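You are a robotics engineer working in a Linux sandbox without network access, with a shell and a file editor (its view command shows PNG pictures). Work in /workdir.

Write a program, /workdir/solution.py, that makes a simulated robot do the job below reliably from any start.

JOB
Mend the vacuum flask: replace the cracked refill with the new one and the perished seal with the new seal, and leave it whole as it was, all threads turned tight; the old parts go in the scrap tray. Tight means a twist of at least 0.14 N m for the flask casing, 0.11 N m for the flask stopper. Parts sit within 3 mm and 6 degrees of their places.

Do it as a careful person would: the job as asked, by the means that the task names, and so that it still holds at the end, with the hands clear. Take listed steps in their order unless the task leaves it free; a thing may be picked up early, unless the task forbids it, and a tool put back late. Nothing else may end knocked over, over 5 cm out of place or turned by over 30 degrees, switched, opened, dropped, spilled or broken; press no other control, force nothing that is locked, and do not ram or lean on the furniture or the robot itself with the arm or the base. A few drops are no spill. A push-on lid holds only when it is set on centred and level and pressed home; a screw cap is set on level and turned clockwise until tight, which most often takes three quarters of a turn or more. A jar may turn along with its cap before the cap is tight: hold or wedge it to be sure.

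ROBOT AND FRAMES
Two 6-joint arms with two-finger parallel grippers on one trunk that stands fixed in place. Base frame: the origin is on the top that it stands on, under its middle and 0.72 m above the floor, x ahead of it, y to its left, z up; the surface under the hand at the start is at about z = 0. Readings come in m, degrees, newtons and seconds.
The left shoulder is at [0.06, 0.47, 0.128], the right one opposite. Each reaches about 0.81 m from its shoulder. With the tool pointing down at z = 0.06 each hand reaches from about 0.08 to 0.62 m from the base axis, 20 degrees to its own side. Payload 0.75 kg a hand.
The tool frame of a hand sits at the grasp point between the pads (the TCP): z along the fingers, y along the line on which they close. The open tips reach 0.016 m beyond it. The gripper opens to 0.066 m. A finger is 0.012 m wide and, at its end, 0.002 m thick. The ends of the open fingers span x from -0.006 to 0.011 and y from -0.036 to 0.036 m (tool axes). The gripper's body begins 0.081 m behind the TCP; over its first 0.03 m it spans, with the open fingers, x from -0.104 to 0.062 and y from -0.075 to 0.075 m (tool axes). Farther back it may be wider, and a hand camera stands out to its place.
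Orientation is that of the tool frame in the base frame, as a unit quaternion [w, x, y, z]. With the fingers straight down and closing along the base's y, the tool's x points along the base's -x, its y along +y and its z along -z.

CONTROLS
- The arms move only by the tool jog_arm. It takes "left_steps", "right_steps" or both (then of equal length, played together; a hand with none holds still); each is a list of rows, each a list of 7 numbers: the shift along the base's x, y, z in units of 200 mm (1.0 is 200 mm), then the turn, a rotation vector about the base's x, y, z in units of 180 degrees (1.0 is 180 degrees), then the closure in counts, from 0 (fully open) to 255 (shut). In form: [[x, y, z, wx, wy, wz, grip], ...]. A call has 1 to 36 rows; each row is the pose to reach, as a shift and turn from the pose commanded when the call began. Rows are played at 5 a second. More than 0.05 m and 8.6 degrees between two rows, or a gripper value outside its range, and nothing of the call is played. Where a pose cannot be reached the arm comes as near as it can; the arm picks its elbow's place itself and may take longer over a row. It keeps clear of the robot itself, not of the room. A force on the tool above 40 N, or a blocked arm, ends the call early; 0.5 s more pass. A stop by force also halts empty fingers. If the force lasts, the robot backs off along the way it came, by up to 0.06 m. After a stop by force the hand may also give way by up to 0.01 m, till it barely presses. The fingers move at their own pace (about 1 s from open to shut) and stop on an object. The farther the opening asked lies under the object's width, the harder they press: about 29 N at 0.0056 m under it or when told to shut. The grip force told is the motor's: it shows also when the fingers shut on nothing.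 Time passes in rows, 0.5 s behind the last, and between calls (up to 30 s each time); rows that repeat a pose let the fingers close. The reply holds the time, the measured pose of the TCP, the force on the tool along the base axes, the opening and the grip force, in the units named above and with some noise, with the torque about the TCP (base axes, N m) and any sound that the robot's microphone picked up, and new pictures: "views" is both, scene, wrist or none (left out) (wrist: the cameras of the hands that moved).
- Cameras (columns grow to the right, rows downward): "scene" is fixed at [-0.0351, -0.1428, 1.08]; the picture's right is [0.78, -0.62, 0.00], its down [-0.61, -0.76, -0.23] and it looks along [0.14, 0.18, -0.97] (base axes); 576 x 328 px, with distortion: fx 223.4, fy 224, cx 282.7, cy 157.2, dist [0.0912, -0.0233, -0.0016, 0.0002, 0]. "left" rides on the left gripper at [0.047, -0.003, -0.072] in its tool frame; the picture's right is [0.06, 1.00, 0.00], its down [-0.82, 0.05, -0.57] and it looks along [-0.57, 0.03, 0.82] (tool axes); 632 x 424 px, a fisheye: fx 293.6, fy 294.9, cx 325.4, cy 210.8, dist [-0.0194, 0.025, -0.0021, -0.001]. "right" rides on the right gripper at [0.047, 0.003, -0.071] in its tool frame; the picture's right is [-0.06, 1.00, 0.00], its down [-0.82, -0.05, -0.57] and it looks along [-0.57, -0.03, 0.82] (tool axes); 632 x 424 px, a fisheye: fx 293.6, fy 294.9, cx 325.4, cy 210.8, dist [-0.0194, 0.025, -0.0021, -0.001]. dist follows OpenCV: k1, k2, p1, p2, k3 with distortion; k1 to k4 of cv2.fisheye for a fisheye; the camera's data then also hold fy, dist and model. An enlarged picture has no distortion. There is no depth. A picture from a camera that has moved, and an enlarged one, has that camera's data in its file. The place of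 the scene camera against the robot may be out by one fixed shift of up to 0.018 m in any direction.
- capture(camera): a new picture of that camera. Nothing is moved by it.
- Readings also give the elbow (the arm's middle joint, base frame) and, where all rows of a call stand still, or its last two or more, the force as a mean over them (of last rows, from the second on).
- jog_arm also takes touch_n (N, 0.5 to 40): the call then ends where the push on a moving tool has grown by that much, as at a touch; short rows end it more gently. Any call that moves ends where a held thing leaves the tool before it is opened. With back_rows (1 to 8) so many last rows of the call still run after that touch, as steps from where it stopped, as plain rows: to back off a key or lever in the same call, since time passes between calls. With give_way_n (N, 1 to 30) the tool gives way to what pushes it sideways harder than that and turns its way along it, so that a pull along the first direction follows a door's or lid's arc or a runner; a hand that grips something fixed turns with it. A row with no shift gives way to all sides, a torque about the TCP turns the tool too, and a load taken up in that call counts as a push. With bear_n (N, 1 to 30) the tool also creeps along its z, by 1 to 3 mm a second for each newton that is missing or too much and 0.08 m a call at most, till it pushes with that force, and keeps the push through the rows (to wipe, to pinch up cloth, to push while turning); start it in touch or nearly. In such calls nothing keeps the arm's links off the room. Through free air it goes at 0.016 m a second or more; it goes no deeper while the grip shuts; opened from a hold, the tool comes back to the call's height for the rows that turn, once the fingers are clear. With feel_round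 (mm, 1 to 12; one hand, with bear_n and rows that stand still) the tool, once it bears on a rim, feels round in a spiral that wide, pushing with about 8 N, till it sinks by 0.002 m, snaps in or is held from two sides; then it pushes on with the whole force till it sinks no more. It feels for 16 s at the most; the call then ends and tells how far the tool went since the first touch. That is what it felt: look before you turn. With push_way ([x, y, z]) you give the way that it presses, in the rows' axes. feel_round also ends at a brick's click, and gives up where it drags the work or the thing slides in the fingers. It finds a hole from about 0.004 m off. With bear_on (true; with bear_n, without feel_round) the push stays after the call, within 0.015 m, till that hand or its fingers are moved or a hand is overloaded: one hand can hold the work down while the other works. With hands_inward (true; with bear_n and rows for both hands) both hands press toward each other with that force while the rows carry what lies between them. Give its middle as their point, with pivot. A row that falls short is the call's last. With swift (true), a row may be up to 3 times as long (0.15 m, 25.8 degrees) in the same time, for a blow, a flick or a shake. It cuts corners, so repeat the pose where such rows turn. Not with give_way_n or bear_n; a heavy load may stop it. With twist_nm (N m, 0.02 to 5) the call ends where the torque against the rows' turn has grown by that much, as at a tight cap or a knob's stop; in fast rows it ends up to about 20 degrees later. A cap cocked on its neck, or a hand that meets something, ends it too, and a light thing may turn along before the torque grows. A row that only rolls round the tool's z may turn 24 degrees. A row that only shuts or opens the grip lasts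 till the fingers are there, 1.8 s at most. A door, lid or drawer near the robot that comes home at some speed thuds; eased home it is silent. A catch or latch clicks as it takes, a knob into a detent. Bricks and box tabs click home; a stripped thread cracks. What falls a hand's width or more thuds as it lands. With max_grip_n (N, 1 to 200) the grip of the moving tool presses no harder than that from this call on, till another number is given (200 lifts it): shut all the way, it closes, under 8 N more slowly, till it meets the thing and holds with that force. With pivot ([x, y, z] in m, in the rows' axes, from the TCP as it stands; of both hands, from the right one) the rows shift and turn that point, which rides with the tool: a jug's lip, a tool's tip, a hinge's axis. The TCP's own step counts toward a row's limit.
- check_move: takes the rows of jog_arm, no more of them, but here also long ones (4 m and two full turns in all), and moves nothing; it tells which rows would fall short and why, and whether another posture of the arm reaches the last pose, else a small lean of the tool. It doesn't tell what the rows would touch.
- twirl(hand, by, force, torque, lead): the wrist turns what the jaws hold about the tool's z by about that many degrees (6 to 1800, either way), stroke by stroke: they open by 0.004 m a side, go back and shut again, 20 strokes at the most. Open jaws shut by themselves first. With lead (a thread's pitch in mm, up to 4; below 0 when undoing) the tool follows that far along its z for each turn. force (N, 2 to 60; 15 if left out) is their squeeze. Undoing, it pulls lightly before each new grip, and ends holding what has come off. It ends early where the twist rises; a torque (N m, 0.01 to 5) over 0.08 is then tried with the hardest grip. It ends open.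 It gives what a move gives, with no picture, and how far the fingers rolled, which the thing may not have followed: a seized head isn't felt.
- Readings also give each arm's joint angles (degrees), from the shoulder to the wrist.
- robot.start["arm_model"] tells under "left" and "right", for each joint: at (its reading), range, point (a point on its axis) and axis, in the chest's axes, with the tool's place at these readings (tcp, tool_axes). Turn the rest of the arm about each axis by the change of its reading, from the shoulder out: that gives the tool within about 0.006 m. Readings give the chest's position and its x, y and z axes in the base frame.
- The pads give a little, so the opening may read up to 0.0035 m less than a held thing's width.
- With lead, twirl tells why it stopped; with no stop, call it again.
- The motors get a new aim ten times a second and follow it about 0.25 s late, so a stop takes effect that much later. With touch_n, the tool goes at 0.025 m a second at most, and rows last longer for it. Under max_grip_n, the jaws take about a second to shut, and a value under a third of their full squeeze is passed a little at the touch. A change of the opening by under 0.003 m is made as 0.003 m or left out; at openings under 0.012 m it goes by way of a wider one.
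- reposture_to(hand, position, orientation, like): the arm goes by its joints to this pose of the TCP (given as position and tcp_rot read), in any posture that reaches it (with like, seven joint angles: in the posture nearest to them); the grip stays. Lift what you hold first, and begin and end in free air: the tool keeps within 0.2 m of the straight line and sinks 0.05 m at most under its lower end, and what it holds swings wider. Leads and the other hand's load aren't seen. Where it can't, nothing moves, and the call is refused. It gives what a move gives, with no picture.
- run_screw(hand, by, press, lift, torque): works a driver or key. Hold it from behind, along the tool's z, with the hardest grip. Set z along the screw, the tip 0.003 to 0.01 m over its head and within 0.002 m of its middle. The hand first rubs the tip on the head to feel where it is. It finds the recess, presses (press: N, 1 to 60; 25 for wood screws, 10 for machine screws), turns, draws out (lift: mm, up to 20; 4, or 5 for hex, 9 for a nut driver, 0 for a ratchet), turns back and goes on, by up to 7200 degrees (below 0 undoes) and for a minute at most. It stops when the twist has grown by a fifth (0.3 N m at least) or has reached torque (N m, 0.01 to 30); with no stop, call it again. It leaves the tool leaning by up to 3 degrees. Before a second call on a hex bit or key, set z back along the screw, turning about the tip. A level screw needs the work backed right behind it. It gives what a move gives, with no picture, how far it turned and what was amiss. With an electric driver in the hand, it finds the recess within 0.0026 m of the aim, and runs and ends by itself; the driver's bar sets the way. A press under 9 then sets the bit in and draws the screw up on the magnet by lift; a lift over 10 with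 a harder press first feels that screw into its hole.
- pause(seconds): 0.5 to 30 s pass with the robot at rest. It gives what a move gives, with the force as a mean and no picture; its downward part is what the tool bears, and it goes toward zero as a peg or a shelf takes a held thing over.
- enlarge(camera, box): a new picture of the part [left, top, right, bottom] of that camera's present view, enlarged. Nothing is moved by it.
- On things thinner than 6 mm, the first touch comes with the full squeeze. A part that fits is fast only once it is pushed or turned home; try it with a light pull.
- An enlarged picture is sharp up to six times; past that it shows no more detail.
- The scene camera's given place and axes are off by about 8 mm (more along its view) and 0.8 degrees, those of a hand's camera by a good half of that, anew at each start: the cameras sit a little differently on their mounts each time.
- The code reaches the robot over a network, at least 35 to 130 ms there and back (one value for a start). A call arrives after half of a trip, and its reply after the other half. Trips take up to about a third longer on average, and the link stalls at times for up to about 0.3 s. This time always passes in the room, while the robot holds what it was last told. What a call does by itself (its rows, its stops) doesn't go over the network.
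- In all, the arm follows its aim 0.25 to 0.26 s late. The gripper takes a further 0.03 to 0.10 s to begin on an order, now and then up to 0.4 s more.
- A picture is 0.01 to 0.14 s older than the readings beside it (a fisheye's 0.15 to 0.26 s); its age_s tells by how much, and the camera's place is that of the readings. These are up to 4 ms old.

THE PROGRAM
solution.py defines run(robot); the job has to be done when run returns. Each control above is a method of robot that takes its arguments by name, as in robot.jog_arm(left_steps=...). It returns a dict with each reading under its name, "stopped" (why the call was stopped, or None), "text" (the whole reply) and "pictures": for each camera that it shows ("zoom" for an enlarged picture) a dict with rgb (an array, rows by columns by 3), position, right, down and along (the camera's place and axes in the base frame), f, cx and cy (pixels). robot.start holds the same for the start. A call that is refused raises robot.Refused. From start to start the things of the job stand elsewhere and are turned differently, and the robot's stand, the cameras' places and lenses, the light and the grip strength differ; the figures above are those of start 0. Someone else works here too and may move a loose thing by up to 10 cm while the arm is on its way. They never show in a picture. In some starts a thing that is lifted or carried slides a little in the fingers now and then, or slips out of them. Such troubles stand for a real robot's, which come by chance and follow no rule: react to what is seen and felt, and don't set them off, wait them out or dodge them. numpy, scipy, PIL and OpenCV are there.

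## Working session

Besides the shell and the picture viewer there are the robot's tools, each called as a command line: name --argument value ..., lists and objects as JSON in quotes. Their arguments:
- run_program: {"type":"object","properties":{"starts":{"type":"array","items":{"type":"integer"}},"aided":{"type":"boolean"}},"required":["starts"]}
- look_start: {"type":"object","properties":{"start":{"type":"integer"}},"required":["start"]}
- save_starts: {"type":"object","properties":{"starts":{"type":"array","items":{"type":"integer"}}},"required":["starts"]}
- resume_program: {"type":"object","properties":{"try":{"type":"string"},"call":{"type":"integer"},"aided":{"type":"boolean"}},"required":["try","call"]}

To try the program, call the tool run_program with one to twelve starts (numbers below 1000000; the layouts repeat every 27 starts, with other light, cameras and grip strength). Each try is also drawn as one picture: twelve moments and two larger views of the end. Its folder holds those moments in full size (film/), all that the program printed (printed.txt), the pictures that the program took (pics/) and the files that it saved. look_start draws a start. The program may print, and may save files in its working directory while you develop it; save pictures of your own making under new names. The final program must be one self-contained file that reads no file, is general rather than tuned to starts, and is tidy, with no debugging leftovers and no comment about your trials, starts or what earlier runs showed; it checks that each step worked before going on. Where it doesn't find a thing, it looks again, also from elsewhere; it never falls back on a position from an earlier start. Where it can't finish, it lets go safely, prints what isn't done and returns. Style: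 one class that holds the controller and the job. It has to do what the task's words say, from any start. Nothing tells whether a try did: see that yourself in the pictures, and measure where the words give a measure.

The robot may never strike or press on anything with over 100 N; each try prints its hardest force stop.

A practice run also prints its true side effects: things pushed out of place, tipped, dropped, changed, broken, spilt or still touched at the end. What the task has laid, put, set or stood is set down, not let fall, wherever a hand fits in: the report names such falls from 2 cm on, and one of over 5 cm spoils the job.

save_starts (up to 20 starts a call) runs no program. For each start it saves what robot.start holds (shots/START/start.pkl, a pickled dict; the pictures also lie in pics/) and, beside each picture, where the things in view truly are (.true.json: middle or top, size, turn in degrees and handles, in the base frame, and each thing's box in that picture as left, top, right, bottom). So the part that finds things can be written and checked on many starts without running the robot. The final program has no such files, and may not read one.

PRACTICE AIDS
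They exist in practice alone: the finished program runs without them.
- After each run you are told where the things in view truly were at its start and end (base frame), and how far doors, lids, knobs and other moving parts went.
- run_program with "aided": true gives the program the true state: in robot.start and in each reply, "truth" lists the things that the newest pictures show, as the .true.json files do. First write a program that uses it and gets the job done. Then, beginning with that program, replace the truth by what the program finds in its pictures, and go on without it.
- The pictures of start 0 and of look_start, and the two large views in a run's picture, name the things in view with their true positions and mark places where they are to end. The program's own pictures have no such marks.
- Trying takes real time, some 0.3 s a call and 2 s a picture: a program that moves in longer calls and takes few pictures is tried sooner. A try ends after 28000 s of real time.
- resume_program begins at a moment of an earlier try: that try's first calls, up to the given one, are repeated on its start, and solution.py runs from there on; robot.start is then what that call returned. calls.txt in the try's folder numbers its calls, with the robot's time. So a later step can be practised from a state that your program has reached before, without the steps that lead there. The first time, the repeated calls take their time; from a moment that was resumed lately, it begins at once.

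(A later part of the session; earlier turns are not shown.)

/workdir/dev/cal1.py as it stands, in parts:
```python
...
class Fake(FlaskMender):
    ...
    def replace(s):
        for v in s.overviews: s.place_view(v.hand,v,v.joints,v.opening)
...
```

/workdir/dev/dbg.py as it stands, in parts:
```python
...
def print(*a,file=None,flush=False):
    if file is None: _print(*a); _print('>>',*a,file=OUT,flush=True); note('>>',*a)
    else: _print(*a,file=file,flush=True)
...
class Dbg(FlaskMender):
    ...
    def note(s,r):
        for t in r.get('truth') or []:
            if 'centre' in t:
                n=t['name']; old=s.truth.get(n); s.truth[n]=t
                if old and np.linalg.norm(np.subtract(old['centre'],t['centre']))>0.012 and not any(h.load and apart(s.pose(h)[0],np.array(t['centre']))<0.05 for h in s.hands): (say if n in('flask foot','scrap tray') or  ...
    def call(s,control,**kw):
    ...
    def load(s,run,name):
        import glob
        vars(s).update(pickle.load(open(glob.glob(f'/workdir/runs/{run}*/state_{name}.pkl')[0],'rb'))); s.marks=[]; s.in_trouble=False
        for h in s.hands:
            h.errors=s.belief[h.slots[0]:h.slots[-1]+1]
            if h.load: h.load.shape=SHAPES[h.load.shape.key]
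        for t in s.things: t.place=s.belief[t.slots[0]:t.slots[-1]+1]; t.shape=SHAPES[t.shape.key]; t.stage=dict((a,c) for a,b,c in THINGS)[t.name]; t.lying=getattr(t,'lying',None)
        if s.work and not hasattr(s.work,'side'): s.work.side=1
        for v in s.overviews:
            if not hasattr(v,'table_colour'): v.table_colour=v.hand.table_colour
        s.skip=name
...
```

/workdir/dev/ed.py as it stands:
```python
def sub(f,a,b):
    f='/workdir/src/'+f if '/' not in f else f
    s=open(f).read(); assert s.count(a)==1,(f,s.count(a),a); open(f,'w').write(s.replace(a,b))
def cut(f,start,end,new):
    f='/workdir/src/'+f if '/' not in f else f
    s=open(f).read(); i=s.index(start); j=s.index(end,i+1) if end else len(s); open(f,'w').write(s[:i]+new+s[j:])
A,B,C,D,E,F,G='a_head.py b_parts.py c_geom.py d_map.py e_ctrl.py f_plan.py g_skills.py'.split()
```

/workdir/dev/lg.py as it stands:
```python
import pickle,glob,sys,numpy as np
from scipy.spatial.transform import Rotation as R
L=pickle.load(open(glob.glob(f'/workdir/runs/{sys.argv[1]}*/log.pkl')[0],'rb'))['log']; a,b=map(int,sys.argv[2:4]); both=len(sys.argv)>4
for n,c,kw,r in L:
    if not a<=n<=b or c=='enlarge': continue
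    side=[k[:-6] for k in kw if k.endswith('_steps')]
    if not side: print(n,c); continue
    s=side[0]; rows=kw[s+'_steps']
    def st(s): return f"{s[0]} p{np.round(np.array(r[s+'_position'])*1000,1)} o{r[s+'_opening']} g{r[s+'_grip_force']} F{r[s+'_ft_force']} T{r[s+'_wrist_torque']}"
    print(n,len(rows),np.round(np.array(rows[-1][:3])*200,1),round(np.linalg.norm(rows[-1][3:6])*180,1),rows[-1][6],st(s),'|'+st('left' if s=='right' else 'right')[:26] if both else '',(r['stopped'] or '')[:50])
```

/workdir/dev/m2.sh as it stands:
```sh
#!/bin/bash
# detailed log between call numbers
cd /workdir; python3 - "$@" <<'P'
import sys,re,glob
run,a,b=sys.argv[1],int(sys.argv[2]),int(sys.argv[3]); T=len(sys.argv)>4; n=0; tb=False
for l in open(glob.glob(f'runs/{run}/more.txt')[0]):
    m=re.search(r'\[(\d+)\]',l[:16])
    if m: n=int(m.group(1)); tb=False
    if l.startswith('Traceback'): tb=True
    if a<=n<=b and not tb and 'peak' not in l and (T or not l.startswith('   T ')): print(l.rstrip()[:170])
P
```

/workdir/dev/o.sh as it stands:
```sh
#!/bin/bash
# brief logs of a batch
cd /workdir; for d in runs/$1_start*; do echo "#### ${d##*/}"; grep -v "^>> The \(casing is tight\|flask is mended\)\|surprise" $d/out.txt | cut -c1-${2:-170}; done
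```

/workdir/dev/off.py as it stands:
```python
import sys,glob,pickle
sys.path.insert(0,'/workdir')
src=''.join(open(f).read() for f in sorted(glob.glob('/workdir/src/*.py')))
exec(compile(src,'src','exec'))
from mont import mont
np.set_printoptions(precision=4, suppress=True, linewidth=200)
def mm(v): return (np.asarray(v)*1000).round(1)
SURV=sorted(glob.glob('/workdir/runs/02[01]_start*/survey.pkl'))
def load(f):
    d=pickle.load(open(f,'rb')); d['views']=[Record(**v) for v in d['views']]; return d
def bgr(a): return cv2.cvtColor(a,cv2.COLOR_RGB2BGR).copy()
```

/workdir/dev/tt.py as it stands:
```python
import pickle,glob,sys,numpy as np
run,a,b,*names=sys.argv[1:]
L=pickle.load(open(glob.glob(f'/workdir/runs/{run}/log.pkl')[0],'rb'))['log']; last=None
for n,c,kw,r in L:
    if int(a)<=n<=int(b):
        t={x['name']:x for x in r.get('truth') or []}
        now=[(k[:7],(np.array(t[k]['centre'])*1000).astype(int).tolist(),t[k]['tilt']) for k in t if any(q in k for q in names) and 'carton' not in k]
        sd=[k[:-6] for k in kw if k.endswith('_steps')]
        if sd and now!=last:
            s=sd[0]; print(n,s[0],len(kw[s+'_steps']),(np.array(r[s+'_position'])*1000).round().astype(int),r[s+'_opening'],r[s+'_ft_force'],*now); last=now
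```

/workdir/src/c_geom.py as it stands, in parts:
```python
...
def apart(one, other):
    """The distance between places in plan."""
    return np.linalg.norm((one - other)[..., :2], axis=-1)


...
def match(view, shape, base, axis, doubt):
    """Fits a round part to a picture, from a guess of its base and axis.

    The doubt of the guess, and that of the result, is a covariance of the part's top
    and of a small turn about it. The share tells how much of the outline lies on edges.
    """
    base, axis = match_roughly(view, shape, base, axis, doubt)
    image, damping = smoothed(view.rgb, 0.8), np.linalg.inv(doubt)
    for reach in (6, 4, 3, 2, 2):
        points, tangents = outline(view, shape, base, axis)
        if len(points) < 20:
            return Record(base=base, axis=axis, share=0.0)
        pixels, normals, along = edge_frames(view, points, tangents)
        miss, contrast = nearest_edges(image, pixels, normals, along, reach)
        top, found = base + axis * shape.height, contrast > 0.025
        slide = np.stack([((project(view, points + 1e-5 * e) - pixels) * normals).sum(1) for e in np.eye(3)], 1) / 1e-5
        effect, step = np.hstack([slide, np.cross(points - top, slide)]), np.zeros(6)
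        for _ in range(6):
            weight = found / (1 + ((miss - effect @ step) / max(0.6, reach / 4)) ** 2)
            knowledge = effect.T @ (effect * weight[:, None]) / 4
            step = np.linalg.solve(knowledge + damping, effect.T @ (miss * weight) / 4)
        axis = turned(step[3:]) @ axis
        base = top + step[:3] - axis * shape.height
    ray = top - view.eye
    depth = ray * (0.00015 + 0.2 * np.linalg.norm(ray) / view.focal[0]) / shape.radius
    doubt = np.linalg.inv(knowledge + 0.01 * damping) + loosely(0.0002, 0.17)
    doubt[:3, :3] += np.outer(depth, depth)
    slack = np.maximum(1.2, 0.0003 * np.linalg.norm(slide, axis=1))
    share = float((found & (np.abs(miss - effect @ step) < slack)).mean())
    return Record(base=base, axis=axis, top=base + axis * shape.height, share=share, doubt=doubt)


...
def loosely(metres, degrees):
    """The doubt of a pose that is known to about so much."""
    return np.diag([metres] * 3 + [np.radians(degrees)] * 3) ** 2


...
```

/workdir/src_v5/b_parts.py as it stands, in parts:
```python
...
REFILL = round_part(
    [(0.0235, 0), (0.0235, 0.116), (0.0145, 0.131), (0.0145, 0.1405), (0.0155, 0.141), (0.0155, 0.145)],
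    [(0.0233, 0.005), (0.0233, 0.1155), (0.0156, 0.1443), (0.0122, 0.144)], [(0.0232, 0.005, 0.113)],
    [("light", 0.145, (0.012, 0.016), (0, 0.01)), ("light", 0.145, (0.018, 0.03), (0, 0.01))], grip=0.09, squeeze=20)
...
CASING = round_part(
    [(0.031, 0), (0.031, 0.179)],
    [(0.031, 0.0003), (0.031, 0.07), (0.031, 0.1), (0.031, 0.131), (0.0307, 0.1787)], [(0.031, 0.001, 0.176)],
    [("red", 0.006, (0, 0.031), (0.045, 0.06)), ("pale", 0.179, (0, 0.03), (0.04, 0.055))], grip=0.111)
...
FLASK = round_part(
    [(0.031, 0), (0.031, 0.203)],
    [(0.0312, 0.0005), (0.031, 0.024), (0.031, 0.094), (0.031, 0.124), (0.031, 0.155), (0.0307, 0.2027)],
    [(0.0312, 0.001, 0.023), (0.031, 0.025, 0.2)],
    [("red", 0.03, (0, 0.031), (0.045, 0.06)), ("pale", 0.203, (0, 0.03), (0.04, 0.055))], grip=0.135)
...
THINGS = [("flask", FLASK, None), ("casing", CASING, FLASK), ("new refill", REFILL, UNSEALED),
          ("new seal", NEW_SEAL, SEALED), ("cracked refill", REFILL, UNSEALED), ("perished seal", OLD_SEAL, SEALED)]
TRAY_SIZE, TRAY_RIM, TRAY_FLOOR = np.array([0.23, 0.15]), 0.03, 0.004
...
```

```bash
cd /workdir; dev/o.sh 053 150 | grep -v "^>>" | head -110
```

```text
#### 053_start1
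   [60] load r sees FLASK 0.79 off [  4.7 -11.5   0.9] tilt [-2.6  2.9] was [-0.3 -0.9]
   [64] at set_down < grip_flask
   [70] load r sees FLASK 0.78 off [ 5.  -7.1  1.9] tilt [-2.   2.8] was [ 0.1 -0.1]
   [73] at set_down < put_aside < grip_flask
   [79] load r sees FLASK 0.78 off [ 1.8 -9.2  0.2] tilt [-1.2  3. ] was [-0.5 -0.8]
   [81] at set_down < put_aside < grip_flask
   [87] load r sees FLASK 0.73 off [ 0.2 -6.2  1.8] tilt [-0.6  2.4] was [-0.4 -0.1]
   [89] at set_down < put_aside < grip_flask
   [95] load r sees FLASK 0.74 off [ 0.4 -3.9  3.5] tilt [-0.3  1.7] was [-0.1  0.2]
   [97] at set_down < put_aside < <lambda>
| look_around 40 | calls 97 t 147.7
#### 053_start13
   [354] tray bare 424 err (array([ 5. , -1.5]), 0.0)
   [398] at lay_in_tray < scrap_old_refill
   [403] first branch out [  69.9 -217.1  175. ] [90. nan nan nan nan nan]
   [403] at travel < travel < find < take_for_scrap < scrap_old_refill
   [408] first branch out [  69.9 -217.1  175. ] [90. nan nan nan nan nan]
   [408] at travel < travel < find < take_for_scrap < scrap_old_refill
   [413] first branch out [  69.9 -217.1  175. ] [90. nan nan nan nan nan]
   [413] at travel < travel < find < take_for_scrap < scrap_old_refill
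   [512] route left gap -7 to [ 127.7 -195.1   48.1]
   [545] load r sees REFILL 0.79 off [-1.7  9.   0.9] tilt [ 2.  -6.3] was [ 1.  -0.8]
   [576] stage new refill [0.77 0.28]
   !! [583] jog_arm ["right hand out of reach, approached as far as the arm can: row 1 (row 1: the arm would meet the robot's body; "]
   !! [584] jog_arm ["right hand out of reach, approached as far as the arm can: row 1 (row 1: the arm would meet the robot's body; "]
   !! [585] jog_arm ["right hand out of reach, approached as far as the arm can: row 1 (row 1: the arm would meet the robot's body; "]
   !! [586] jog_arm ["right hand out of reach, approached as far as the arm can: row 1 (row 1: the arm would meet the robot's body; "]
   !! [587] jog_arm ["right hand out of reach, approached as far as the arm can: row 1 (row 1: the arm would meet the robot's body; "]
   !! [588] jog_arm ["right hand out of reach, approached as far as the arm can: row 1 (row 1: the arm would meet the robot's body; "]
   [804] route left gap -12 to [220. 400. 320.]
| look_around 40, grip_flask 108, unscrew_casing 231, park_casing 263, pull_old_seal 342, give_up 418, scrap_old_seal 508, fit_new_refill 578, fit_new
#### 053_start14
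   [364] travel ended off [ 2. -2. -5. -2.  7.  1.] at [ 97. -23. 133.   7.  72.  78.]
   [440] tray bare 1240 err (array([ 1. , -3.5]), 0.0)
   ~~ [454] perished seal moved [0.111, 0.067, 0.006] [0.111, 0.067, 0.019] tilt 1
   [457] travel ended off [ -1.   5. -10.   2.   8.   0.] at [ 74.  -2.  70.   5.  99. -15.]
   [474] at lay_in_tray < scrap_old_seal
   [482] fit r OLD_SEAL 0.03 off [ 2.7 -4.2 -0.1] tilt [-0.2  0.3]
   [482] fit r OLD_SEAL 0.04 off [-7.8 -8.4 -0.6] tilt [0.4 1.5]
   [484] travel ended off [ -1.   5. -10.   2.   8.   0.] at [ 74.  -2.  70.   4.  99. -15.]
   [513] at search < find < take_for_scrap < scrap_old_seal
   [557] at search < take_for_scrap < scrap_old_seal
   [601] at search < take_for_scrap < scrap_old_seal
   ~~ [619] perished seal moved [0.134, 0.144, 0.02] [0.123, 0.153, 0.006] tilt 0
   ~~ [621] flask foot moved [0.07, 0.144, 0.018] [0.06, 0.151, 0.018] tilt 0
   ~~ [621] perished seal moved [0.119, 0.156, 0.006] [0.104, 0.176, 0.006] tilt 0
   ~~ [623] flask foot moved [0.056, 0.151, 0.018] [0.028, 0.162, 0.018] tilt 0
   ~~ [623] perished seal moved [0.101, 0.175, 0.006] [0.08, 0.154, 0.007] tilt 2
   [623] at take_from_side < fit_new_refill
| look_around 40, grip_flask 139, unscrew_casing 266, park_casing 298, pull_old_seal 357, scrap_old_refi 384, give_up 608 | calls 623 t 906.1
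#### 053_start16
   [386] travel ended off [ 0.  5. -7.  1.  6.  1.] at [ 23. -26.  90.   6. 119. -65.]
   [417] travel ended off [ 0.  4. -9. -0.  8.  0.] at [60. 54. 35. -1. 97. 58.]
   [523] stage new refill [0.83 0.34]
| look_around 40, grip_flask 151, unscrew_casing 292, park_casing 322, pull_old_seal 385, scrap_old_refi 415, scrap_old_seal 455, fit_new_refill 525, 
#### 053_start18
   [337] tray bare 414 err (array([ -9. , -15.5]), 1.0)
   [379] at lay_in_tray < scrap_old_refill
   [391] fit r REFILL 0.65 off [-0.7 -1.5 -1. ] tilt [-0.1  0.2]
   [477] travel ended off [ 1.  2. -6. -1.  9.  2.] at [ 71. -18. 133.   0.  70. 146.]
   [564] stage new refill [0.84 0.45]
   !! [617] jog_arm ['stopped in row 3 (left hand): the force on the tool passed its limit at 40 N (the readings are from after the ']
   [617] at play < nudge < push_down < push_down < press_top < press_top < <genexpr> < fit_new_seal
| look_around 40, grip_flask 104, unscrew_casing 230, park_casing 261, pull_old_seal 326, scrap_old_refi 420, scrap_old_seal 496, fit_new_refill 566, 
#### 053_start19
   [102] load r sees REFILL 0.32 off [2.3 6.6 0.2] tilt [-2.6 -2.7] was [-1.5 -0.3]
   [102] load r sees REFILL 0.42 off [ 7.1 21.2  2.9] tilt [ -5.  -10.1] was [-1.5 -0.3]
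   [104] load r sees REFILL 0.46 off [95.3 75.8 36.4] tilt [-41.1 -32.1] was [-1.5 -0.3]
   [558] stage new refill [0.85 0.39]
| look_around 40, grip_flask 143, unscrew_casing 284, park_casing 314, pull_old_seal 375, scrap_old_refi 405, scrap_old_seal 490, fit_new_refill 560, 
#### 053_start6
   [347] tray bare 472 err (array([ 3. , -5.5]), -1.0)
   [390] at lay_in_tray < scrap_old_refill
   [402] fit l REFILL 0.64 off [ 2.6  2.6 -0.1] tilt [-0.1  0.1]
   [485] travel ended off [-2.  1. -5.  1.  7. -3.] at [ 78. -24. 139.   6.  69. -30.]
   [584] stage new refill [0.79 0.51]
   [819] travel ended off [-4.  4. -9.  4.  5. -2.] at [ 19. -27.  89.   8. 118. -72.]
| look_around 40, grip_flask 100, unscrew_casing 246, park_casing 277, pull_old_seal 336, scrap_old_refi 435, scrap_old_seal 504, fit_new_refill 586, 
#### 053_start9
   [90] route left gap -19 to [ 141.  -109.4   48. ]
   [325] load r sees OLD_SEAL 0.69 off [0.1 0.  0.2] tilt [ 1.2 -1.3] was [ 0.9 -1. ]
   !! [428] jog_arm ['stopped in row 1 (left hand): the force on the tool passed its limit at 40 N (the readings are from after the ']
   [428] at play < grip < grip < lift < pick < take_for_scrap < scrap_old_seal
   [434] at glide < go_straight < rise < withdraw < recover
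   [436] at glide < go_straight < rise < withdraw < recover
   [438] at glide < go_straight < rise < withdraw < recover
   [440] at glide < go_straight < rise < withdraw < recover
| look_around 40, grip_flask 116, unscrew_casing 250, park_casing 282, pull_old_seal 341, scrap_old_refi 371 | calls 440 t 546.5
```

```bash
cd /workdir; grep -h "tray bare" runs/053_*/more.txt | cut -c1-70; python3 - <<'E'
import cv2,numpy as np,glob
fs=['runs/053_start13/snap354.jpg','runs/053_start14/snap440.jpg','runs/053_start18/snap337.jpg','runs/053_start6/snap347.jpg']
im=[cv2.resize(cv2.imread(f),None,fx=0.75,fy=0.75,interpolation=cv2.INTER_AREA) for f in fs]
cv2.imwrite('/workdir/v/m.png',np.vstack([np.hstack(im[:2]),np.hstack(im[2:])]))
E
```

```text
   [354] tray bare 424 err (array([ 5. , -1.5]), 0.0)
   [491] tray bare 11 err (array([ 5., -4.]), 3.0)
   [366] tray bare 0 err (array([ 1. , -3.5]), 0.0)
   [440] tray bare 1240 err (array([ 1. , -3.5]), 0.0)
   [396] tray bare 0 err (array([10.,  3.]), 0.0)
   [438] tray bare 0 err (array([10.,  3.]), 0.0)
   [337] tray bare 414 err (array([ -9. , -15.5]), 1.0)
   [402] tray bare 16 err (array([ -9., -13.]), 1.0)
   [479] tray bare 0 err (array([ -9., -13.]), 1.0)
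   [386] tray bare 0 err (array([16.5,  8. ]), 3.0)
   [471] tray bare 0 err (array([16.5,  8. ]), 3.0)
   [347] tray bare 472 err (array([ 3. , -5.5]), -1.0)
   [416] tray bare 7 err (array([ 5.5, -0.5]), 5.0)
   [487] tray bare 0 err (array([ 5.5, -0.5]), 5.0)
   [352] tray bare 0 err (array([-2.5,  6. ]), 1.0)
```

View /workdir/v/m.png

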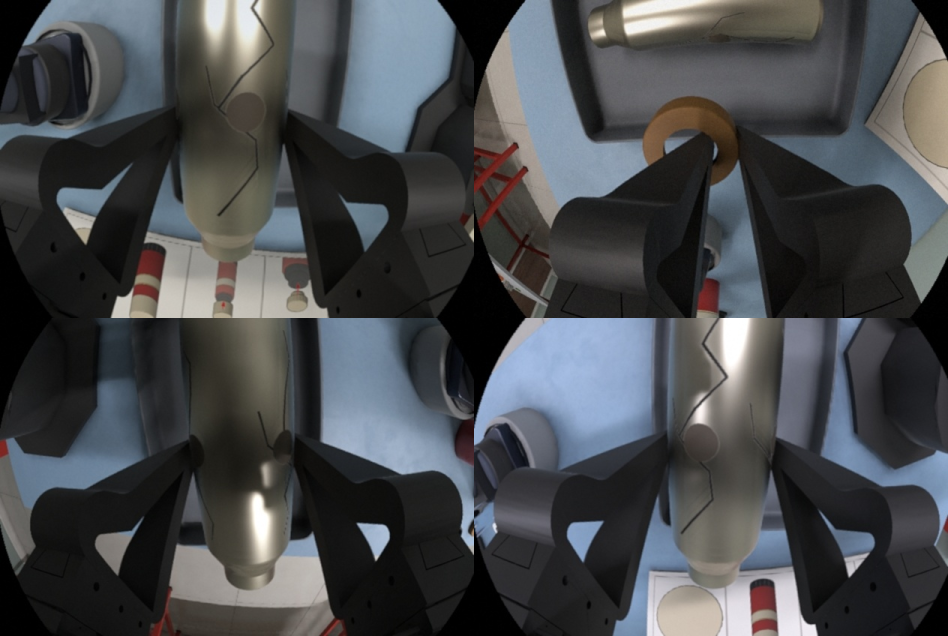

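```bash
cd /workdir; dev/m2.sh 053_start1 48 64 T | cut -c1-150; python3 dev/lg.py 053_start1 58 64 b | cut -c1-125; echo; dev/m2.sh 053_start14 445 456 | cut -c1-150;  python3 dev/lg.py 053_start14 449 457 b | cut -c1-125; echo; dev/m2.sh 053_start9 405 430 | cut -c1-150; python3 dev/lg.py 053_start9 420 429 | cut -c1-125; echo; python3 dev/lg.py 053_start18 606 618 | cut -c1-125
```

```text
[56] grip r p=[ 260.7 -369.2  136.6] z=[ 0.4 -0. ] F=[0.0, -0.2, -0.3] T=[0.04, 0.01, 0.0] o=0.061 gf=28.8
   [60] load r sees FLASK 0.79 off [  4.7 -11.5   0.9] tilt [-2.6  2.9] was [-0.3 -0.9]
[64] pushed True off [ 0.3 -2.6 38.5] r p=[ 191.1 -140.7  166.3] z=[0.9 2.1] F=[-1.3, -3.2, 0.4] T=[0.18, -0.06, 0.01] o=0.0612 gf=28.6
>> grip_flask: the flask didn't meet the table
   [64] at set_down < grip_flask
[64]  l p=[221.9 408.1 323.8] z=[-0.9  1.2] F=[-0.1, -0.5, 0.0] T=[0.03, 0.0, 0.01] o=0.066 gf=0.1
[64]  r p=[ 191.1 -140.7  166.3] z=[0.9 2.1] F=[-1.3, -3.2, 0.4] T=[0.18, -0.06, 0.01] o=0.0612 gf=28.6
   T flask foot [0.193, -0.147, 0.02] yaw -72.0 tilt 3 [-0.001, 0.04]
   T new refill [0.07, -0.238, 0.073] yaw -73.0 tilt 0 [0.0, 0.145]
   T new seal [-0.005, -0.322, 0.006] yaw 68.0 tilt 0 [0.0, 0.012]
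   T flask casing [0.189, -0.145, 0.104] yaw -72.0 tilt 3 [0.023, 0.186]
   T flask cup [0.186, -0.142, 0.18] yaw -72.0 tilt 3 [0.154, 0.207]
59 1 [ 1.1 -2.2 -8.1] 1.9 255 r p[ 196.2 -105.8  183.7] o0.0609 g32.9 F[0.5, 0.9, -3.0] T[0.12, -0.08, 0.01] |l p[221.4 397.8
60 1 [-0.8  2.2 -3.1] 0.6 255 r p[ 196.1 -105.7  181.4] o0.0609 g33.0 F[-0.2, -1.0, -2.0] T[-0.08, 0.08, 0.0] |l p[221.4 397.
61 1 [-0.9  1.1 -2.8] 0.8 255 r p[ 196.1 -104.1  179.9] o0.0609 g32.7 F[0.2, -0.3, -1.0] T[-0.1, 0.0, 0.02] |l p[221.4 397.8 
62 1 [-0.3 -0.8 -2.5] 0.5 255 r p[ 194.6 -104.5  176.9] o0.0609 g33.2 F[-0.5, 0.3, -1.1] T[-0.13, 0.01, -0.01] |l p[221.4 397
63 1 [ 2.5 -0.8 -3.2] 0.5 255 r p[ 195.1 -104.3  173.9] o0.0609 g32.7 F[-0.1, 1.3, -1.0] T[-0.1, 0.08, 0.01] |l p[221.4 397.9
64 1 [ 0.8 -0.5 -3.3] 0.6 255 r p[ 195.6 -105.3  169.9] o0.0609 g33.0 F[0.4, 1.0, -1.0] T[-0.1, 0.06, 0.03] |l p[221.4 397.9 

[452] pushed True off [0.7 0.2 8. ] r p=[126.7  80.1   1.5] z=[0.6 1.2] F=[-0.3, 2.1, -0.7] T=[0.18, 0.03, 0.0] o=0.0099 gf=14.7
   ~~ [454] perished seal moved [0.111, 0.067, 0.006] [0.111, 0.067, 0.019] tilt 1
   ~~ [455] perished seal moved [0.111, 0.067, 0.019] [0.111, 0.068, 0.041] tilt 1
   ~~ [456] perished seal moved [0.111, 0.068, 0.041] [0.096, 0.054, 0.044] tilt 1
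449 1 [ 0.   0.  -2.5] 0.0 255 r p[130.3  78.7  15.2] o0.0099 g14.6 F[-0.7, -5.9, 1.1] T[0.02, 0.05, 0.0] |l p[221.8 389.4 35
450 1 [ 0.   0.  -2.5] 0.0 255 r p[130.4  78.8  15.2] o0.0099 g14.7 F[-1.5, -9.8, 3.8] T[0.0, -0.02, -0.01] |l p[221.7 389.4 
451 1 [ 0.   0.  -2.5] 0.0 255 r p[130.5  78.9  15.2] o0.0099 g14.4 F[-0.7, -5.9, 6.0] T[-0.26, 0.0, -0.05] |l p[221.7 389.4 
452 4 [-0.6 -0.2 16.6] 1.3 255 r p[131.   78.   15.2] o0.0099 g14.7 F[-0.3, 2.1, -0.7] T[0.18, 0.03, 0.0] |l p[221.7 389.5 35
453 2 [0. 0. 0.] 0.0 170 r p[131.3  76.9  15.5] o0.022 g0.0 F[0.2, -1.1, -1.4] T[0.12, -0.03, -0.03] |l p[221.7 389.5 351.2] 
454 3 [ 0.3  2.5 20.4] 0.5 170 r p[131.3  77.3  28.4] o0.022 g0.0 F[0.6, 0.2, -2.7] T[0.14, -0.03, 0.01] |l p[221.7 389.5 351
455 3 [ 0.1 -0.2 22.5] 0.4 170 r p[131.6  78.9  50.1] o0.022 g0.2 F[0.3, -0.3, -4.5] T[0.12, 0.0, 0.02] |l p[221.7 389.5 351.
456 2 [0. 0. 0.] 0.0 0 r p[132.   79.7  53.7] o0.066 g0.0 F[0.3, 1.7, -2.1] T[-0.01, 0.04, 0.02] |l p[221.7 389.5 351.2] o0. 
457 21 [  12.1 -194.2  277.7] 134.9 0 r p[ 145.4 -106.4  346.1] o0.066 g0.2 F[1.3, 4.8, 4.2] T[-0.13, 0.03, -0.01] |l p[221.6

   [410] fit l OLD_SEAL 0.92 off [ 1.  -2.2 -1.8] tilt [ 0.3 -0.4]
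   [415] fit l OLD_SEAL 0.90 off [-0.  -0.  -0.2] tilt [ 0.2 -0.2]
   !! [428] jog_arm ['stopped in row 1 (left hand): the force on the tool passed its limit at 40 N (the readings are from after the ']
>> scrap_old_seal: stopped in row 1 (left hand): the force on the tool passed its limit at 40 N (the readings are from after the stop); the commanded 
   [428] at play < grip < grip < lift < pick < take_for_scrap < scrap_old_seal
[428]  l p=[145.2 -87.3   2.3] z=[ 0.2 -0. ] F=[1.1, -3.2, 0.4] T=[0.09, -0.01, -0.02] o=0.0103 gf=14.0
[428]  r p=[ 221.8 -394.   329.6] z=[-1.9 -1.9] F=[1.6, 1.0, 1.1] T=[-0.02, 0.12, -0.01] o=0.0659 gf=0.0
>> scrap_old_seal: the left hand can't reach its aim
420 1 [-0.9  3.6 -7.2] 1.2 170 l p[150.6 -89.3  43.9] o0.022 g0.1 F[0.6, -1.5, 0.8] T[0.11, 0.06, -0.01]  
421 3 [ 0.1 -0.7 -6.6] 0.6 170 l p[150.9 -89.9  38.7] o0.022 g0.1 F[0.4, -2.2, 1.8] T[0.15, 0.0, 0.02]  
422 4 [  0.7   0.7 -11.7] 0.6 170 l p[151.1 -88.7  24.3] o0.022 g0.0 F[0.5, -2.3, 0.2] T[0.13, 0.05, -0.02]  
423 2 [-1.  -3.7 -0.4] 0.8 170 l p[150.2 -89.8  23. ] o0.022 g0.1 F[-1.5, 7.2, 0.0] T[0.1, -0.04, -0.04]  
424 1 [ 1.8  0.1 -2. ] 0.2 170 l p[149.6 -90.4  21.6] o0.022 g0.0 F[-1.7, 6.4, 1.5] T[0.12, -0.02, -0.02]  
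425 1 [ 1.1  1.6 -0.6] 0.5 170 l p[149.5 -90.5  21.4] o0.022 g0.1 F[1.1, 0.9, 1.9] T[0.09, -0.03, -0.02]  
426 1 [ 1.3  0.6 -0.4] 0.2 170 l p[150.4 -89.3  19.5] o0.022 g0.2 F[-1.9, 8.4, 0.6] T[-0.18, 0.03, 0.0]  
427 1 [ 0.8 -1.9  7.7] 1.2 170 l p[151.3 -89.5  21.1] o0.022 g0.0 F[-0.9, 2.8, -0.4] T[-0.05, 0.02, 0.01]  
428 2 [0. 0. 0.] 0.0 255 l p[151.8 -89.6  19.3] o0.0103 g14.0 F[1.1, -3.2, 0.4] T[0.09, -0.01, -0.02]  stopped in row 1 (left
429 pause

606 2 [0. 0. 0.] 0.0 143 l p[243.3 120.2 207.2] o0.029 g0.1 F[0.4, -0.1, -2.1] T[-0.09, 0.01, -0.03]  
607 2 [-19.4   5.8 -25.9] 2.9 143 l p[227.3 126.  185.8] o0.029 g0.0 F[2.3, -5.6, 1.7] T[0.14, 0.01, 0.01]  
608 1 [ 1.  -0.1 -6.5] 1.5 143 l p[226.5 126.3 184.1] o0.029 g0.0 F[0.5, -2.9, 1.9] T[0.12, 0.1, 0.02]  
609 1 [ 1.1  0.2 -3.2] 1.0 143 l p[227.2 126.6 183.3] o0.029 g0.1 F[0.7, -1.4, 1.7] T[0.13, 0.0, -0.03]  
610 1 [-0.3 -0.5 -3. ] 0.1 143 l p[227.3 126.3 181.7] o0.029 g0.0 F[0.8, -1.3, 2.2] T[0.1, 0.01, 0.01]  
611 1 [-0.4 -0.1 -3. ] 0.3 143 l p[227.3 126.2 179.2] o0.0291 g0.4 F[0.9, -1.0, 8.4] T[0.15, 0.02, 0.02]  
612 1 [-0.4 -0.  -3.1] 0.4 143 l p[227.2 125.7 177.3] o0.0291 g0.4 F[0.9, -1.3, 9.9] T[0.18, 0.1, 0.0]  
613 1 [ 0.   0.  -2.5] 0.0 143 l p[227.2 125.3 175.6] o0.0291 g0.0 F[0.4, -0.6, 11.7] T[0.23, 0.14, 0.03]  
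614 1 [ 0.   0.  -2.5] 0.0 143 l p[227.  125.4 174.6] o0.0291 g0.0 F[0.7, 0.0, 14.7] T[0.32, 0.3, 0.03]  
615 1 [ 0.   0.  -2.5] 0.0 143 l p[227.1 125.2 174.7] o0.0294 g0.8 F[-1.4, 2.1, 17.1] T[0.36, 0.37, 0.02]  
616 1 [ 0.   0.  -2.5] 0.0 143 l p[227.  125.3 174.8] o0.0294 g1.0 F[-1.1, 1.7, 19.6] T[0.37, 0.38, 0.02]  
617 3 [ 0.6  0.1 12.9] 0.5 143 l p[227.6 126.5 174.1] o0.029 g0.1 F[0.5, -1.9, 0.0] T[0.11, 0.09, 0.03]  stopped in row 3 (le
618 pause
```

```bash
cd /workdir; cat dev/lg.py; sed -n 1,200p runs/053_start1/calls.txt | sed -n 52,66p | cut -c1-100; ls runs/053_start1/*.jpg
```

```text
import pickle,glob,sys,numpy as np
from scipy.spatial.transform import Rotation as R
L=pickle.load(open(glob.glob(f'/workdir/runs/{sys.argv[1]}*/log.pkl')[0],'rb'))['log']; a,b=map(int,sys.argv[2:4]); both=len(sys.argv)>4
for n,c,kw,r in L:
    if not a<=n<=b or c=='enlarge': continue
    side=[k[:-6] for k in kw if k.endswith('_steps')]
    if not side: print(n,c); continue
    s=side[0]; rows=kw[s+'_steps']
    def st(s): return f"{s[0]} p{np.round(np.array(r[s+'_position'])*1000,1)} o{r[s+'_opening']} g{r[s+'_grip_force']} F{r[s+'_ft_force']} T{r[s+'_wrist_torque']}"
    print(n,len(rows),np.round(np.array(rows[-1][:3])*200,1),round(np.linalg.norm(rows[-1][3:6])*180,1),rows[-1][6],st(s),'|'+st('left' if s=='right' else 'right')[:26] if both else '',(r['stopped'] or '')[:50])
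52 101.1 s jog_arm
53 102.2 s jog_arm
54 103.0 s jog_arm
55 103.8 s jog_arm
56 105.5 s jog_arm
57 106.7 s jog_arm
58 110.6 s jog_arm
59 111.7 s pause
60 111.8 s enlarge
61 112.7 s jog_arm
62 113.5 s jog_arm
63 114.2 s jog_arm
64 115.3 s jog_arm
65 116.8 s pause
66 117.8 s jog_arm
runs/053_start1/fit043.jpg
runs/053_start1/fit047.jpg
runs/053_start1/fit060.jpg
runs/053_start1/fit070.jpg
runs/053_start1/fit079.jpg
runs/053_start1/fit087.jpg
runs/053_start1/fit095.jpg
```

```bash
cd /workdir; sed -i "s#runs/{sys.argv\[1\]}\*/log.pkl#runs/{sys.argv[1]}/log.pkl#" dev/lg.py dev/tt.py; sed -i "s#runs/{run}\*/state#runs/{run}/state#" dev/dbg.py; python3 dev/lg.py 053_start1 55 64 | cut -c1-125; python3 dev/tt.py 053_start1 50 66 'flask foot' | tail -5; python3 dev/lg.py 053_start14 436 449 | cut -c1-125; dev/m2.sh 053_start14 405 450 | cut -c1-150;
```

```text
55 1 [-0.4  1.6  5.3] 1.4 0 r p[ 257.5 -372.1  150.9] o0.066 g0.0 F[0.6, 0.3, -3.4] T[0.01, -0.11, 0.0]  
56 2 [0. 0. 0.] 0.0 255 r p[ 257.4 -371.3  152.3] o0.061 g28.8 F[0.0, -0.2, -0.3] T[0.04, 0.01, 0.0]  
57 3 [-0.1 -0.  20. ] 0.0 255 r p[ 257.7 -370.9  169.1] o0.061 g29.0 F[0.3, 0.5, -6.1] T[0.08, -0.08, 0.02]  
58 15 [-66.9 224.1   7.7] 41.7 255 r p[ 193.5 -150.4  181.6] o0.0612 g29.3 F[-1.9, -4.3, 0.5] T[-0.07, 0.03, 0.02]  
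59 pause
61 1 [-2.7  3.1 -1.4] 2.3 255 r p[ 194.  -143.2  181.1] o0.0612 g28.5 F[3.1, 3.3, 6.4] T[-0.2, 0.01, -0.01]  
62 1 [-2.6 -2.  -3. ] 0.5 255 r p[ 193.4 -144.5  181. ] o0.0612 g28.8 F[3.8, 2.8, 8.4] T[-0.1, -0.21, -0.01]  
63 1 [ 0.   0.  -2.5] 0.0 255 r p[ 193.  -145.1  180.7] o0.0612 g28.8 F[3.2, 1.8, 10.4] T[-0.2, -0.12, -0.02]  
64 2 [ 4.3 -0.9  5.5] 1.8 255 r p[ 191.8 -147.6  181.2] o0.0612 g28.6 F[-1.3, -3.2, 0.4] T[0.18, -0.06, 0.01]  
57 r 3 [ 258 -371  169] 0.061 [0.3, 0.5, -6.1] ('flask f', [256, -370, 35], 0)
58 r 15 [ 194 -150  182] 0.0612 [-1.9, -4.3, 0.5] ('flask f', [195, -153, 20], 4)
61 r 1 [ 194 -143  181] 0.0612 [3.1, 3.3, 6.4] ('flask f', [194, -147, 20], 4)
63 r 1 [ 193 -145  181] 0.0612 [3.2, 1.8, 10.4] ('flask f', [194, -147, 20], 3)
64 r 2 [ 192 -148  181] 0.0612 [-1.3, -3.2, 0.4] ('flask f', [193, -147, 20], 3)
436 4 [ 0.4  2.3 30.3] 1.0 255 r p[138.6  87.1  26.9] o0.0099 g14.6 F[0.3, 1.2, -2.1] T[0.07, -0.01, -0.01]  
437 1 [-0.3  1.1  7.8] 0.8 255 r p[138.8  89.3  35. ] o0.0099 g14.4 F[0.7, 9.7, -1.5] T[-0.16, -0.01, -0.01]  
438 26 [-156.8 -297.8   44. ] 38.8 255 r p[ -16.2 -204.4  104.9] o0.0099 g14.4 F[-0.3, 0.4, 1.1] T[-0.15, 0.0, 0.02]  
439 pause
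440 capture
441 24 [147.5 283.8 -64. ] 148.5 255 r p[130.4  76.5  30.9] o0.0099 g14.9 F[-0.2, -9.6, 0.3] T[0.14, -0.03, 0.01]  
442 pause
444 1 [1.9 0.8 1.4] 2.9 255 r p[130.7  77.   19.9] o0.0099 g14.6 F[1.2, 10.7, -0.6] T[-0.09, -0.02, -0.01]  
445 1 [-1.2  1.  -3. ] 1.0 255 r p[131.1  77.7  16.5] o0.0099 g14.2 F[1.3, 10.1, -0.7] T[-0.13, 0.05, -0.04]  
446 1 [ -1.1  -1.3 -10.3] 1.4 255 r p[129.2  77.5  15.3] o0.0099 g14.5 F[1.4, 6.9, 0.4] T[-0.15, -0.02, 0.02]  
447 1 [ 1.8  1.6 -0.4] 0.3 255 r p[129.9  77.4  15.4] o0.0099 g14.6 F[-0.8, -5.7, -1.9] T[0.09, -0.04, 0.04]  
448 1 [ 0.   0.  -2.5] 0.0 255 r p[130.3  77.4  15.4] o0.0099 g14.5 F[-0.7, -5.8, 0.5] T[-0.12, -0.03, 0.02]  
449 1 [ 0.   0.  -2.5] 0.0 255 r p[130.3  78.7  15.2] o0.0099 g14.6 F[-0.7, -5.9, 1.1] T[0.02, 0.05, 0.0]  
[415] pushed True off [-0.4 -0.2  4.6] l p=[154.3 111.3  -0.3] z=[1.7 0.4] F=[0.1, -0.4, 4.7] T=[-0.04, 0.07, -0.01] o=0.0096 gf=15.0
   [423] fit r OLD_SEAL 0.90 off [ 2.5  0.1 -2. ] tilt [-0.   0.9]
   [427] fit r OLD_SEAL 0.90 off [-0.1 -0.5  0.2] tilt [-0.1  0.2]
[435] grip r p=[135.2  88.7   1.5] z=[-0.3 -0.1] F=[-1.4, -7.0, 1.5] T=[0.13, 0.04, 0.01] o=0.0099 gf=15.1
   [440] tray bare 1240 err (array([ 1. , -3.5]), 0.0)
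>> Looking for the scrap tray.
   [443] load r sees OLD_SEAL 0.86 off [0.8 1.2 0.1] tilt [-0.1  2.4] was [-0.2  1.6]
```

View /workdir/runs/053_start1/fit060.jpg

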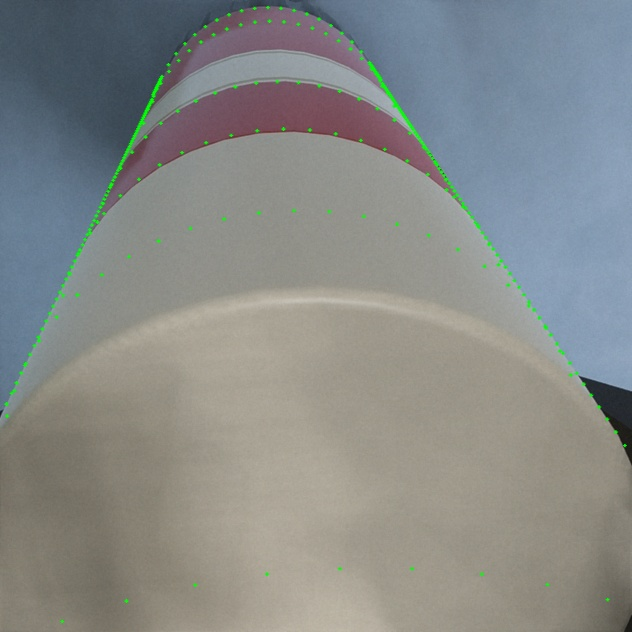

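```bash
cd /workdir/dev; python3 - <<'E'
from ed import *
sub(C,'''    share = float((found & (np.abs(miss - effect @ step) < slack)).mean())
    return Record(base=base, axis=axis, top=base + axis * shape.height, share=share, doubt=doubt)
''','''    on_edge, rims = found & (np.abs(miss - effect @ step) < slack), np.abs(tangents @ axis) < 0.5
    return Record(base=base, axis=axis, top=base + axis * shape.height, doubt=doubt,
                  share=on_edge.mean(), rim_share=on_edge[rims].sum() / max(rims.sum(), 8))
''')
sub(C,"return Record(base=base, axis=axis, share=0.0)","return Record(base=base, axis=axis, share=0.0, rim_share=0.0)")
sub(C,'''The share tells how much of the outline lies on edges.''','''The shares tell how much of the outline, and of the rims, lies on edges.''')
E
cat > q.py <<'E'
from off import *
SH=dict(FLASK=FLASK,CASING=CASING,REFILL=REFILL)
TN=dict(FLASK='flask foot',CASING='flask casing',REFILL='new refill')
rows={}
for f in sorted(glob.glob('/workdir/runs/04[346]_start*/log.pkl')+glob.glob('/workdir/runs/053_start*/log.pkl')):
    L=pickle.load(open(f,'rb')); seen=set()
    for x in L['fits']:
        k=x['name'][4:]
        if not x['name'].startswith('load') or k not in SH or x['n'] in seen: continue
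        seen.add(x['n']); v=Record(**x['view'])
        if v.fisheye is not None: continue
        own=not getattr(v,'opening',0)==0 and v.eye[2]>0.14
        m=match(v,SH[k],x['base'],x['axis'],loosely(0.0005,0.3))
        names=[TN[k]]+(['cracked refill'] if k=='REFILL' else [])
        t=min((x['truth'][n] for n in names if n in x['truth']),key=lambda t:apart(np.array(t['centre']),m.base))
        dz=(m.base[2]-t['foot_top_z'][0])*1000
        rows.setdefault((k,own),[]).append((round(m.share,2),round(m.rim_share,2),round(dz),f.split('/')[-2].replace('start',''),x['n']))
for k,r in rows.items():
    r.sort(key=lambda a:a[1]); print(k,len(r),'rim median',np.median([a[1] for a in r]),'dz sd',np.std([a[2] for a in r if abs(a[2])<8]).round(1))
    print('  low',[(float(a[0]),float(a[1]),*a[2:]) for a in r[:9]]); print('  wrong',[(float(a[0]),float(a[1]),*a[2:]) for a in r[9:] if abs(a[2])>7])
E
python3 q.py
```

```text
('FLASK', np.True_) 30 rim median 0.765 dz sd 1.7
  low [(0.61, 0.48, 2, '043_7', 64), (0.75, 0.48, 31, '053_1', 95), (0.74, 0.51, 31, '053_1', 87), (0.77, 0.52, 33, '053_1', 60), (0.77, 0.53, 32, '053_1', 79), (0.79, 0.54, 33, '053_1', 70), (0.79, 0.66, 2, '046_11', 62), (0.86, 0.69, 1, '044_2', 61), (0.81, 0.72, -1, '044_11', 62)]
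  wrong []
('CASING', np.True_) 60 rim median 0.855 dz sd 0.9
  low [(0.04, 0.02, -59, '044_14', 270), (0.04, 0.02, -61, '044_14', 300), (0.04, 0.02, -58, '044_14', 315), (0.04, 0.03, -62, '044_14', 285), (0.86, 0.65, 2, '053_18', 239), (0.85, 0.74, 0, '044_2', 588), (0.78, 0.75, 1, '043_7', 506), (0.9, 0.78, 3, '046_11', 577), (0.84, 0.78, 0, '053_14', 276)]
  wrong []
('REFILL', np.True_) 18 rim median 0.55 dz sd 0.9
  low [(0.35, 0.14, 1, '053_19', 102), (0.66, 0.29, 9, '043_7', 380), (0.77, 0.4, 0, '053_19', 528), (0.8, 0.43, -1, '044_2', 479), (0.78, 0.43, 0, '046_2', 486), (0.75, 0.44, 1, '043_3', 416), (0.83, 0.49, 0, '043_5', 402), (0.8, 0.52, 2, '044_12', 482), (0.82, 0.53, -1, '053_16', 495)]
  wrong []
('REFILL', np.False_) 48 rim median 0.77 dz sd 1.8
  low [(0.87, 0.0, 1, '046_13', 346), (0.83, 0.0, 3, '053_6', 342), (0.92, 0.12, 1, '053_13', 348), (0.92, 0.12, 3, '053_16', 391), (0.97, 0.38, -1, '053_14', 363), (0.87, 0.39, 2, '053_19', 381), (0.72, 0.4, 7, '043_7', 384), (0.96, 0.5, -1, '046_11', 323), (0.89, 0.5, 0, '053_18', 332)]
  wrong []
('CASING', np.False_) 52 rim median 0.93 dz sd 0.6
  low [(0.81, 0.58, 0, '044_3', 572), (0.88, 0.69, 0, '044_3', 579), (0.83, 0.71, 0, '053_13', 681), (0.83, 0.72, 1, '053_18', 706), (0.81, 0.75, -1, '043_10', 527), (0.89, 0.76, 0, '044_3', 591), (0.89, 0.78, 0, '044_12', 680), (0.85, 0.79, 0, '053_18', 687), (0.89, 0.8, 0, '043_8', 521)]
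  wrong []
```

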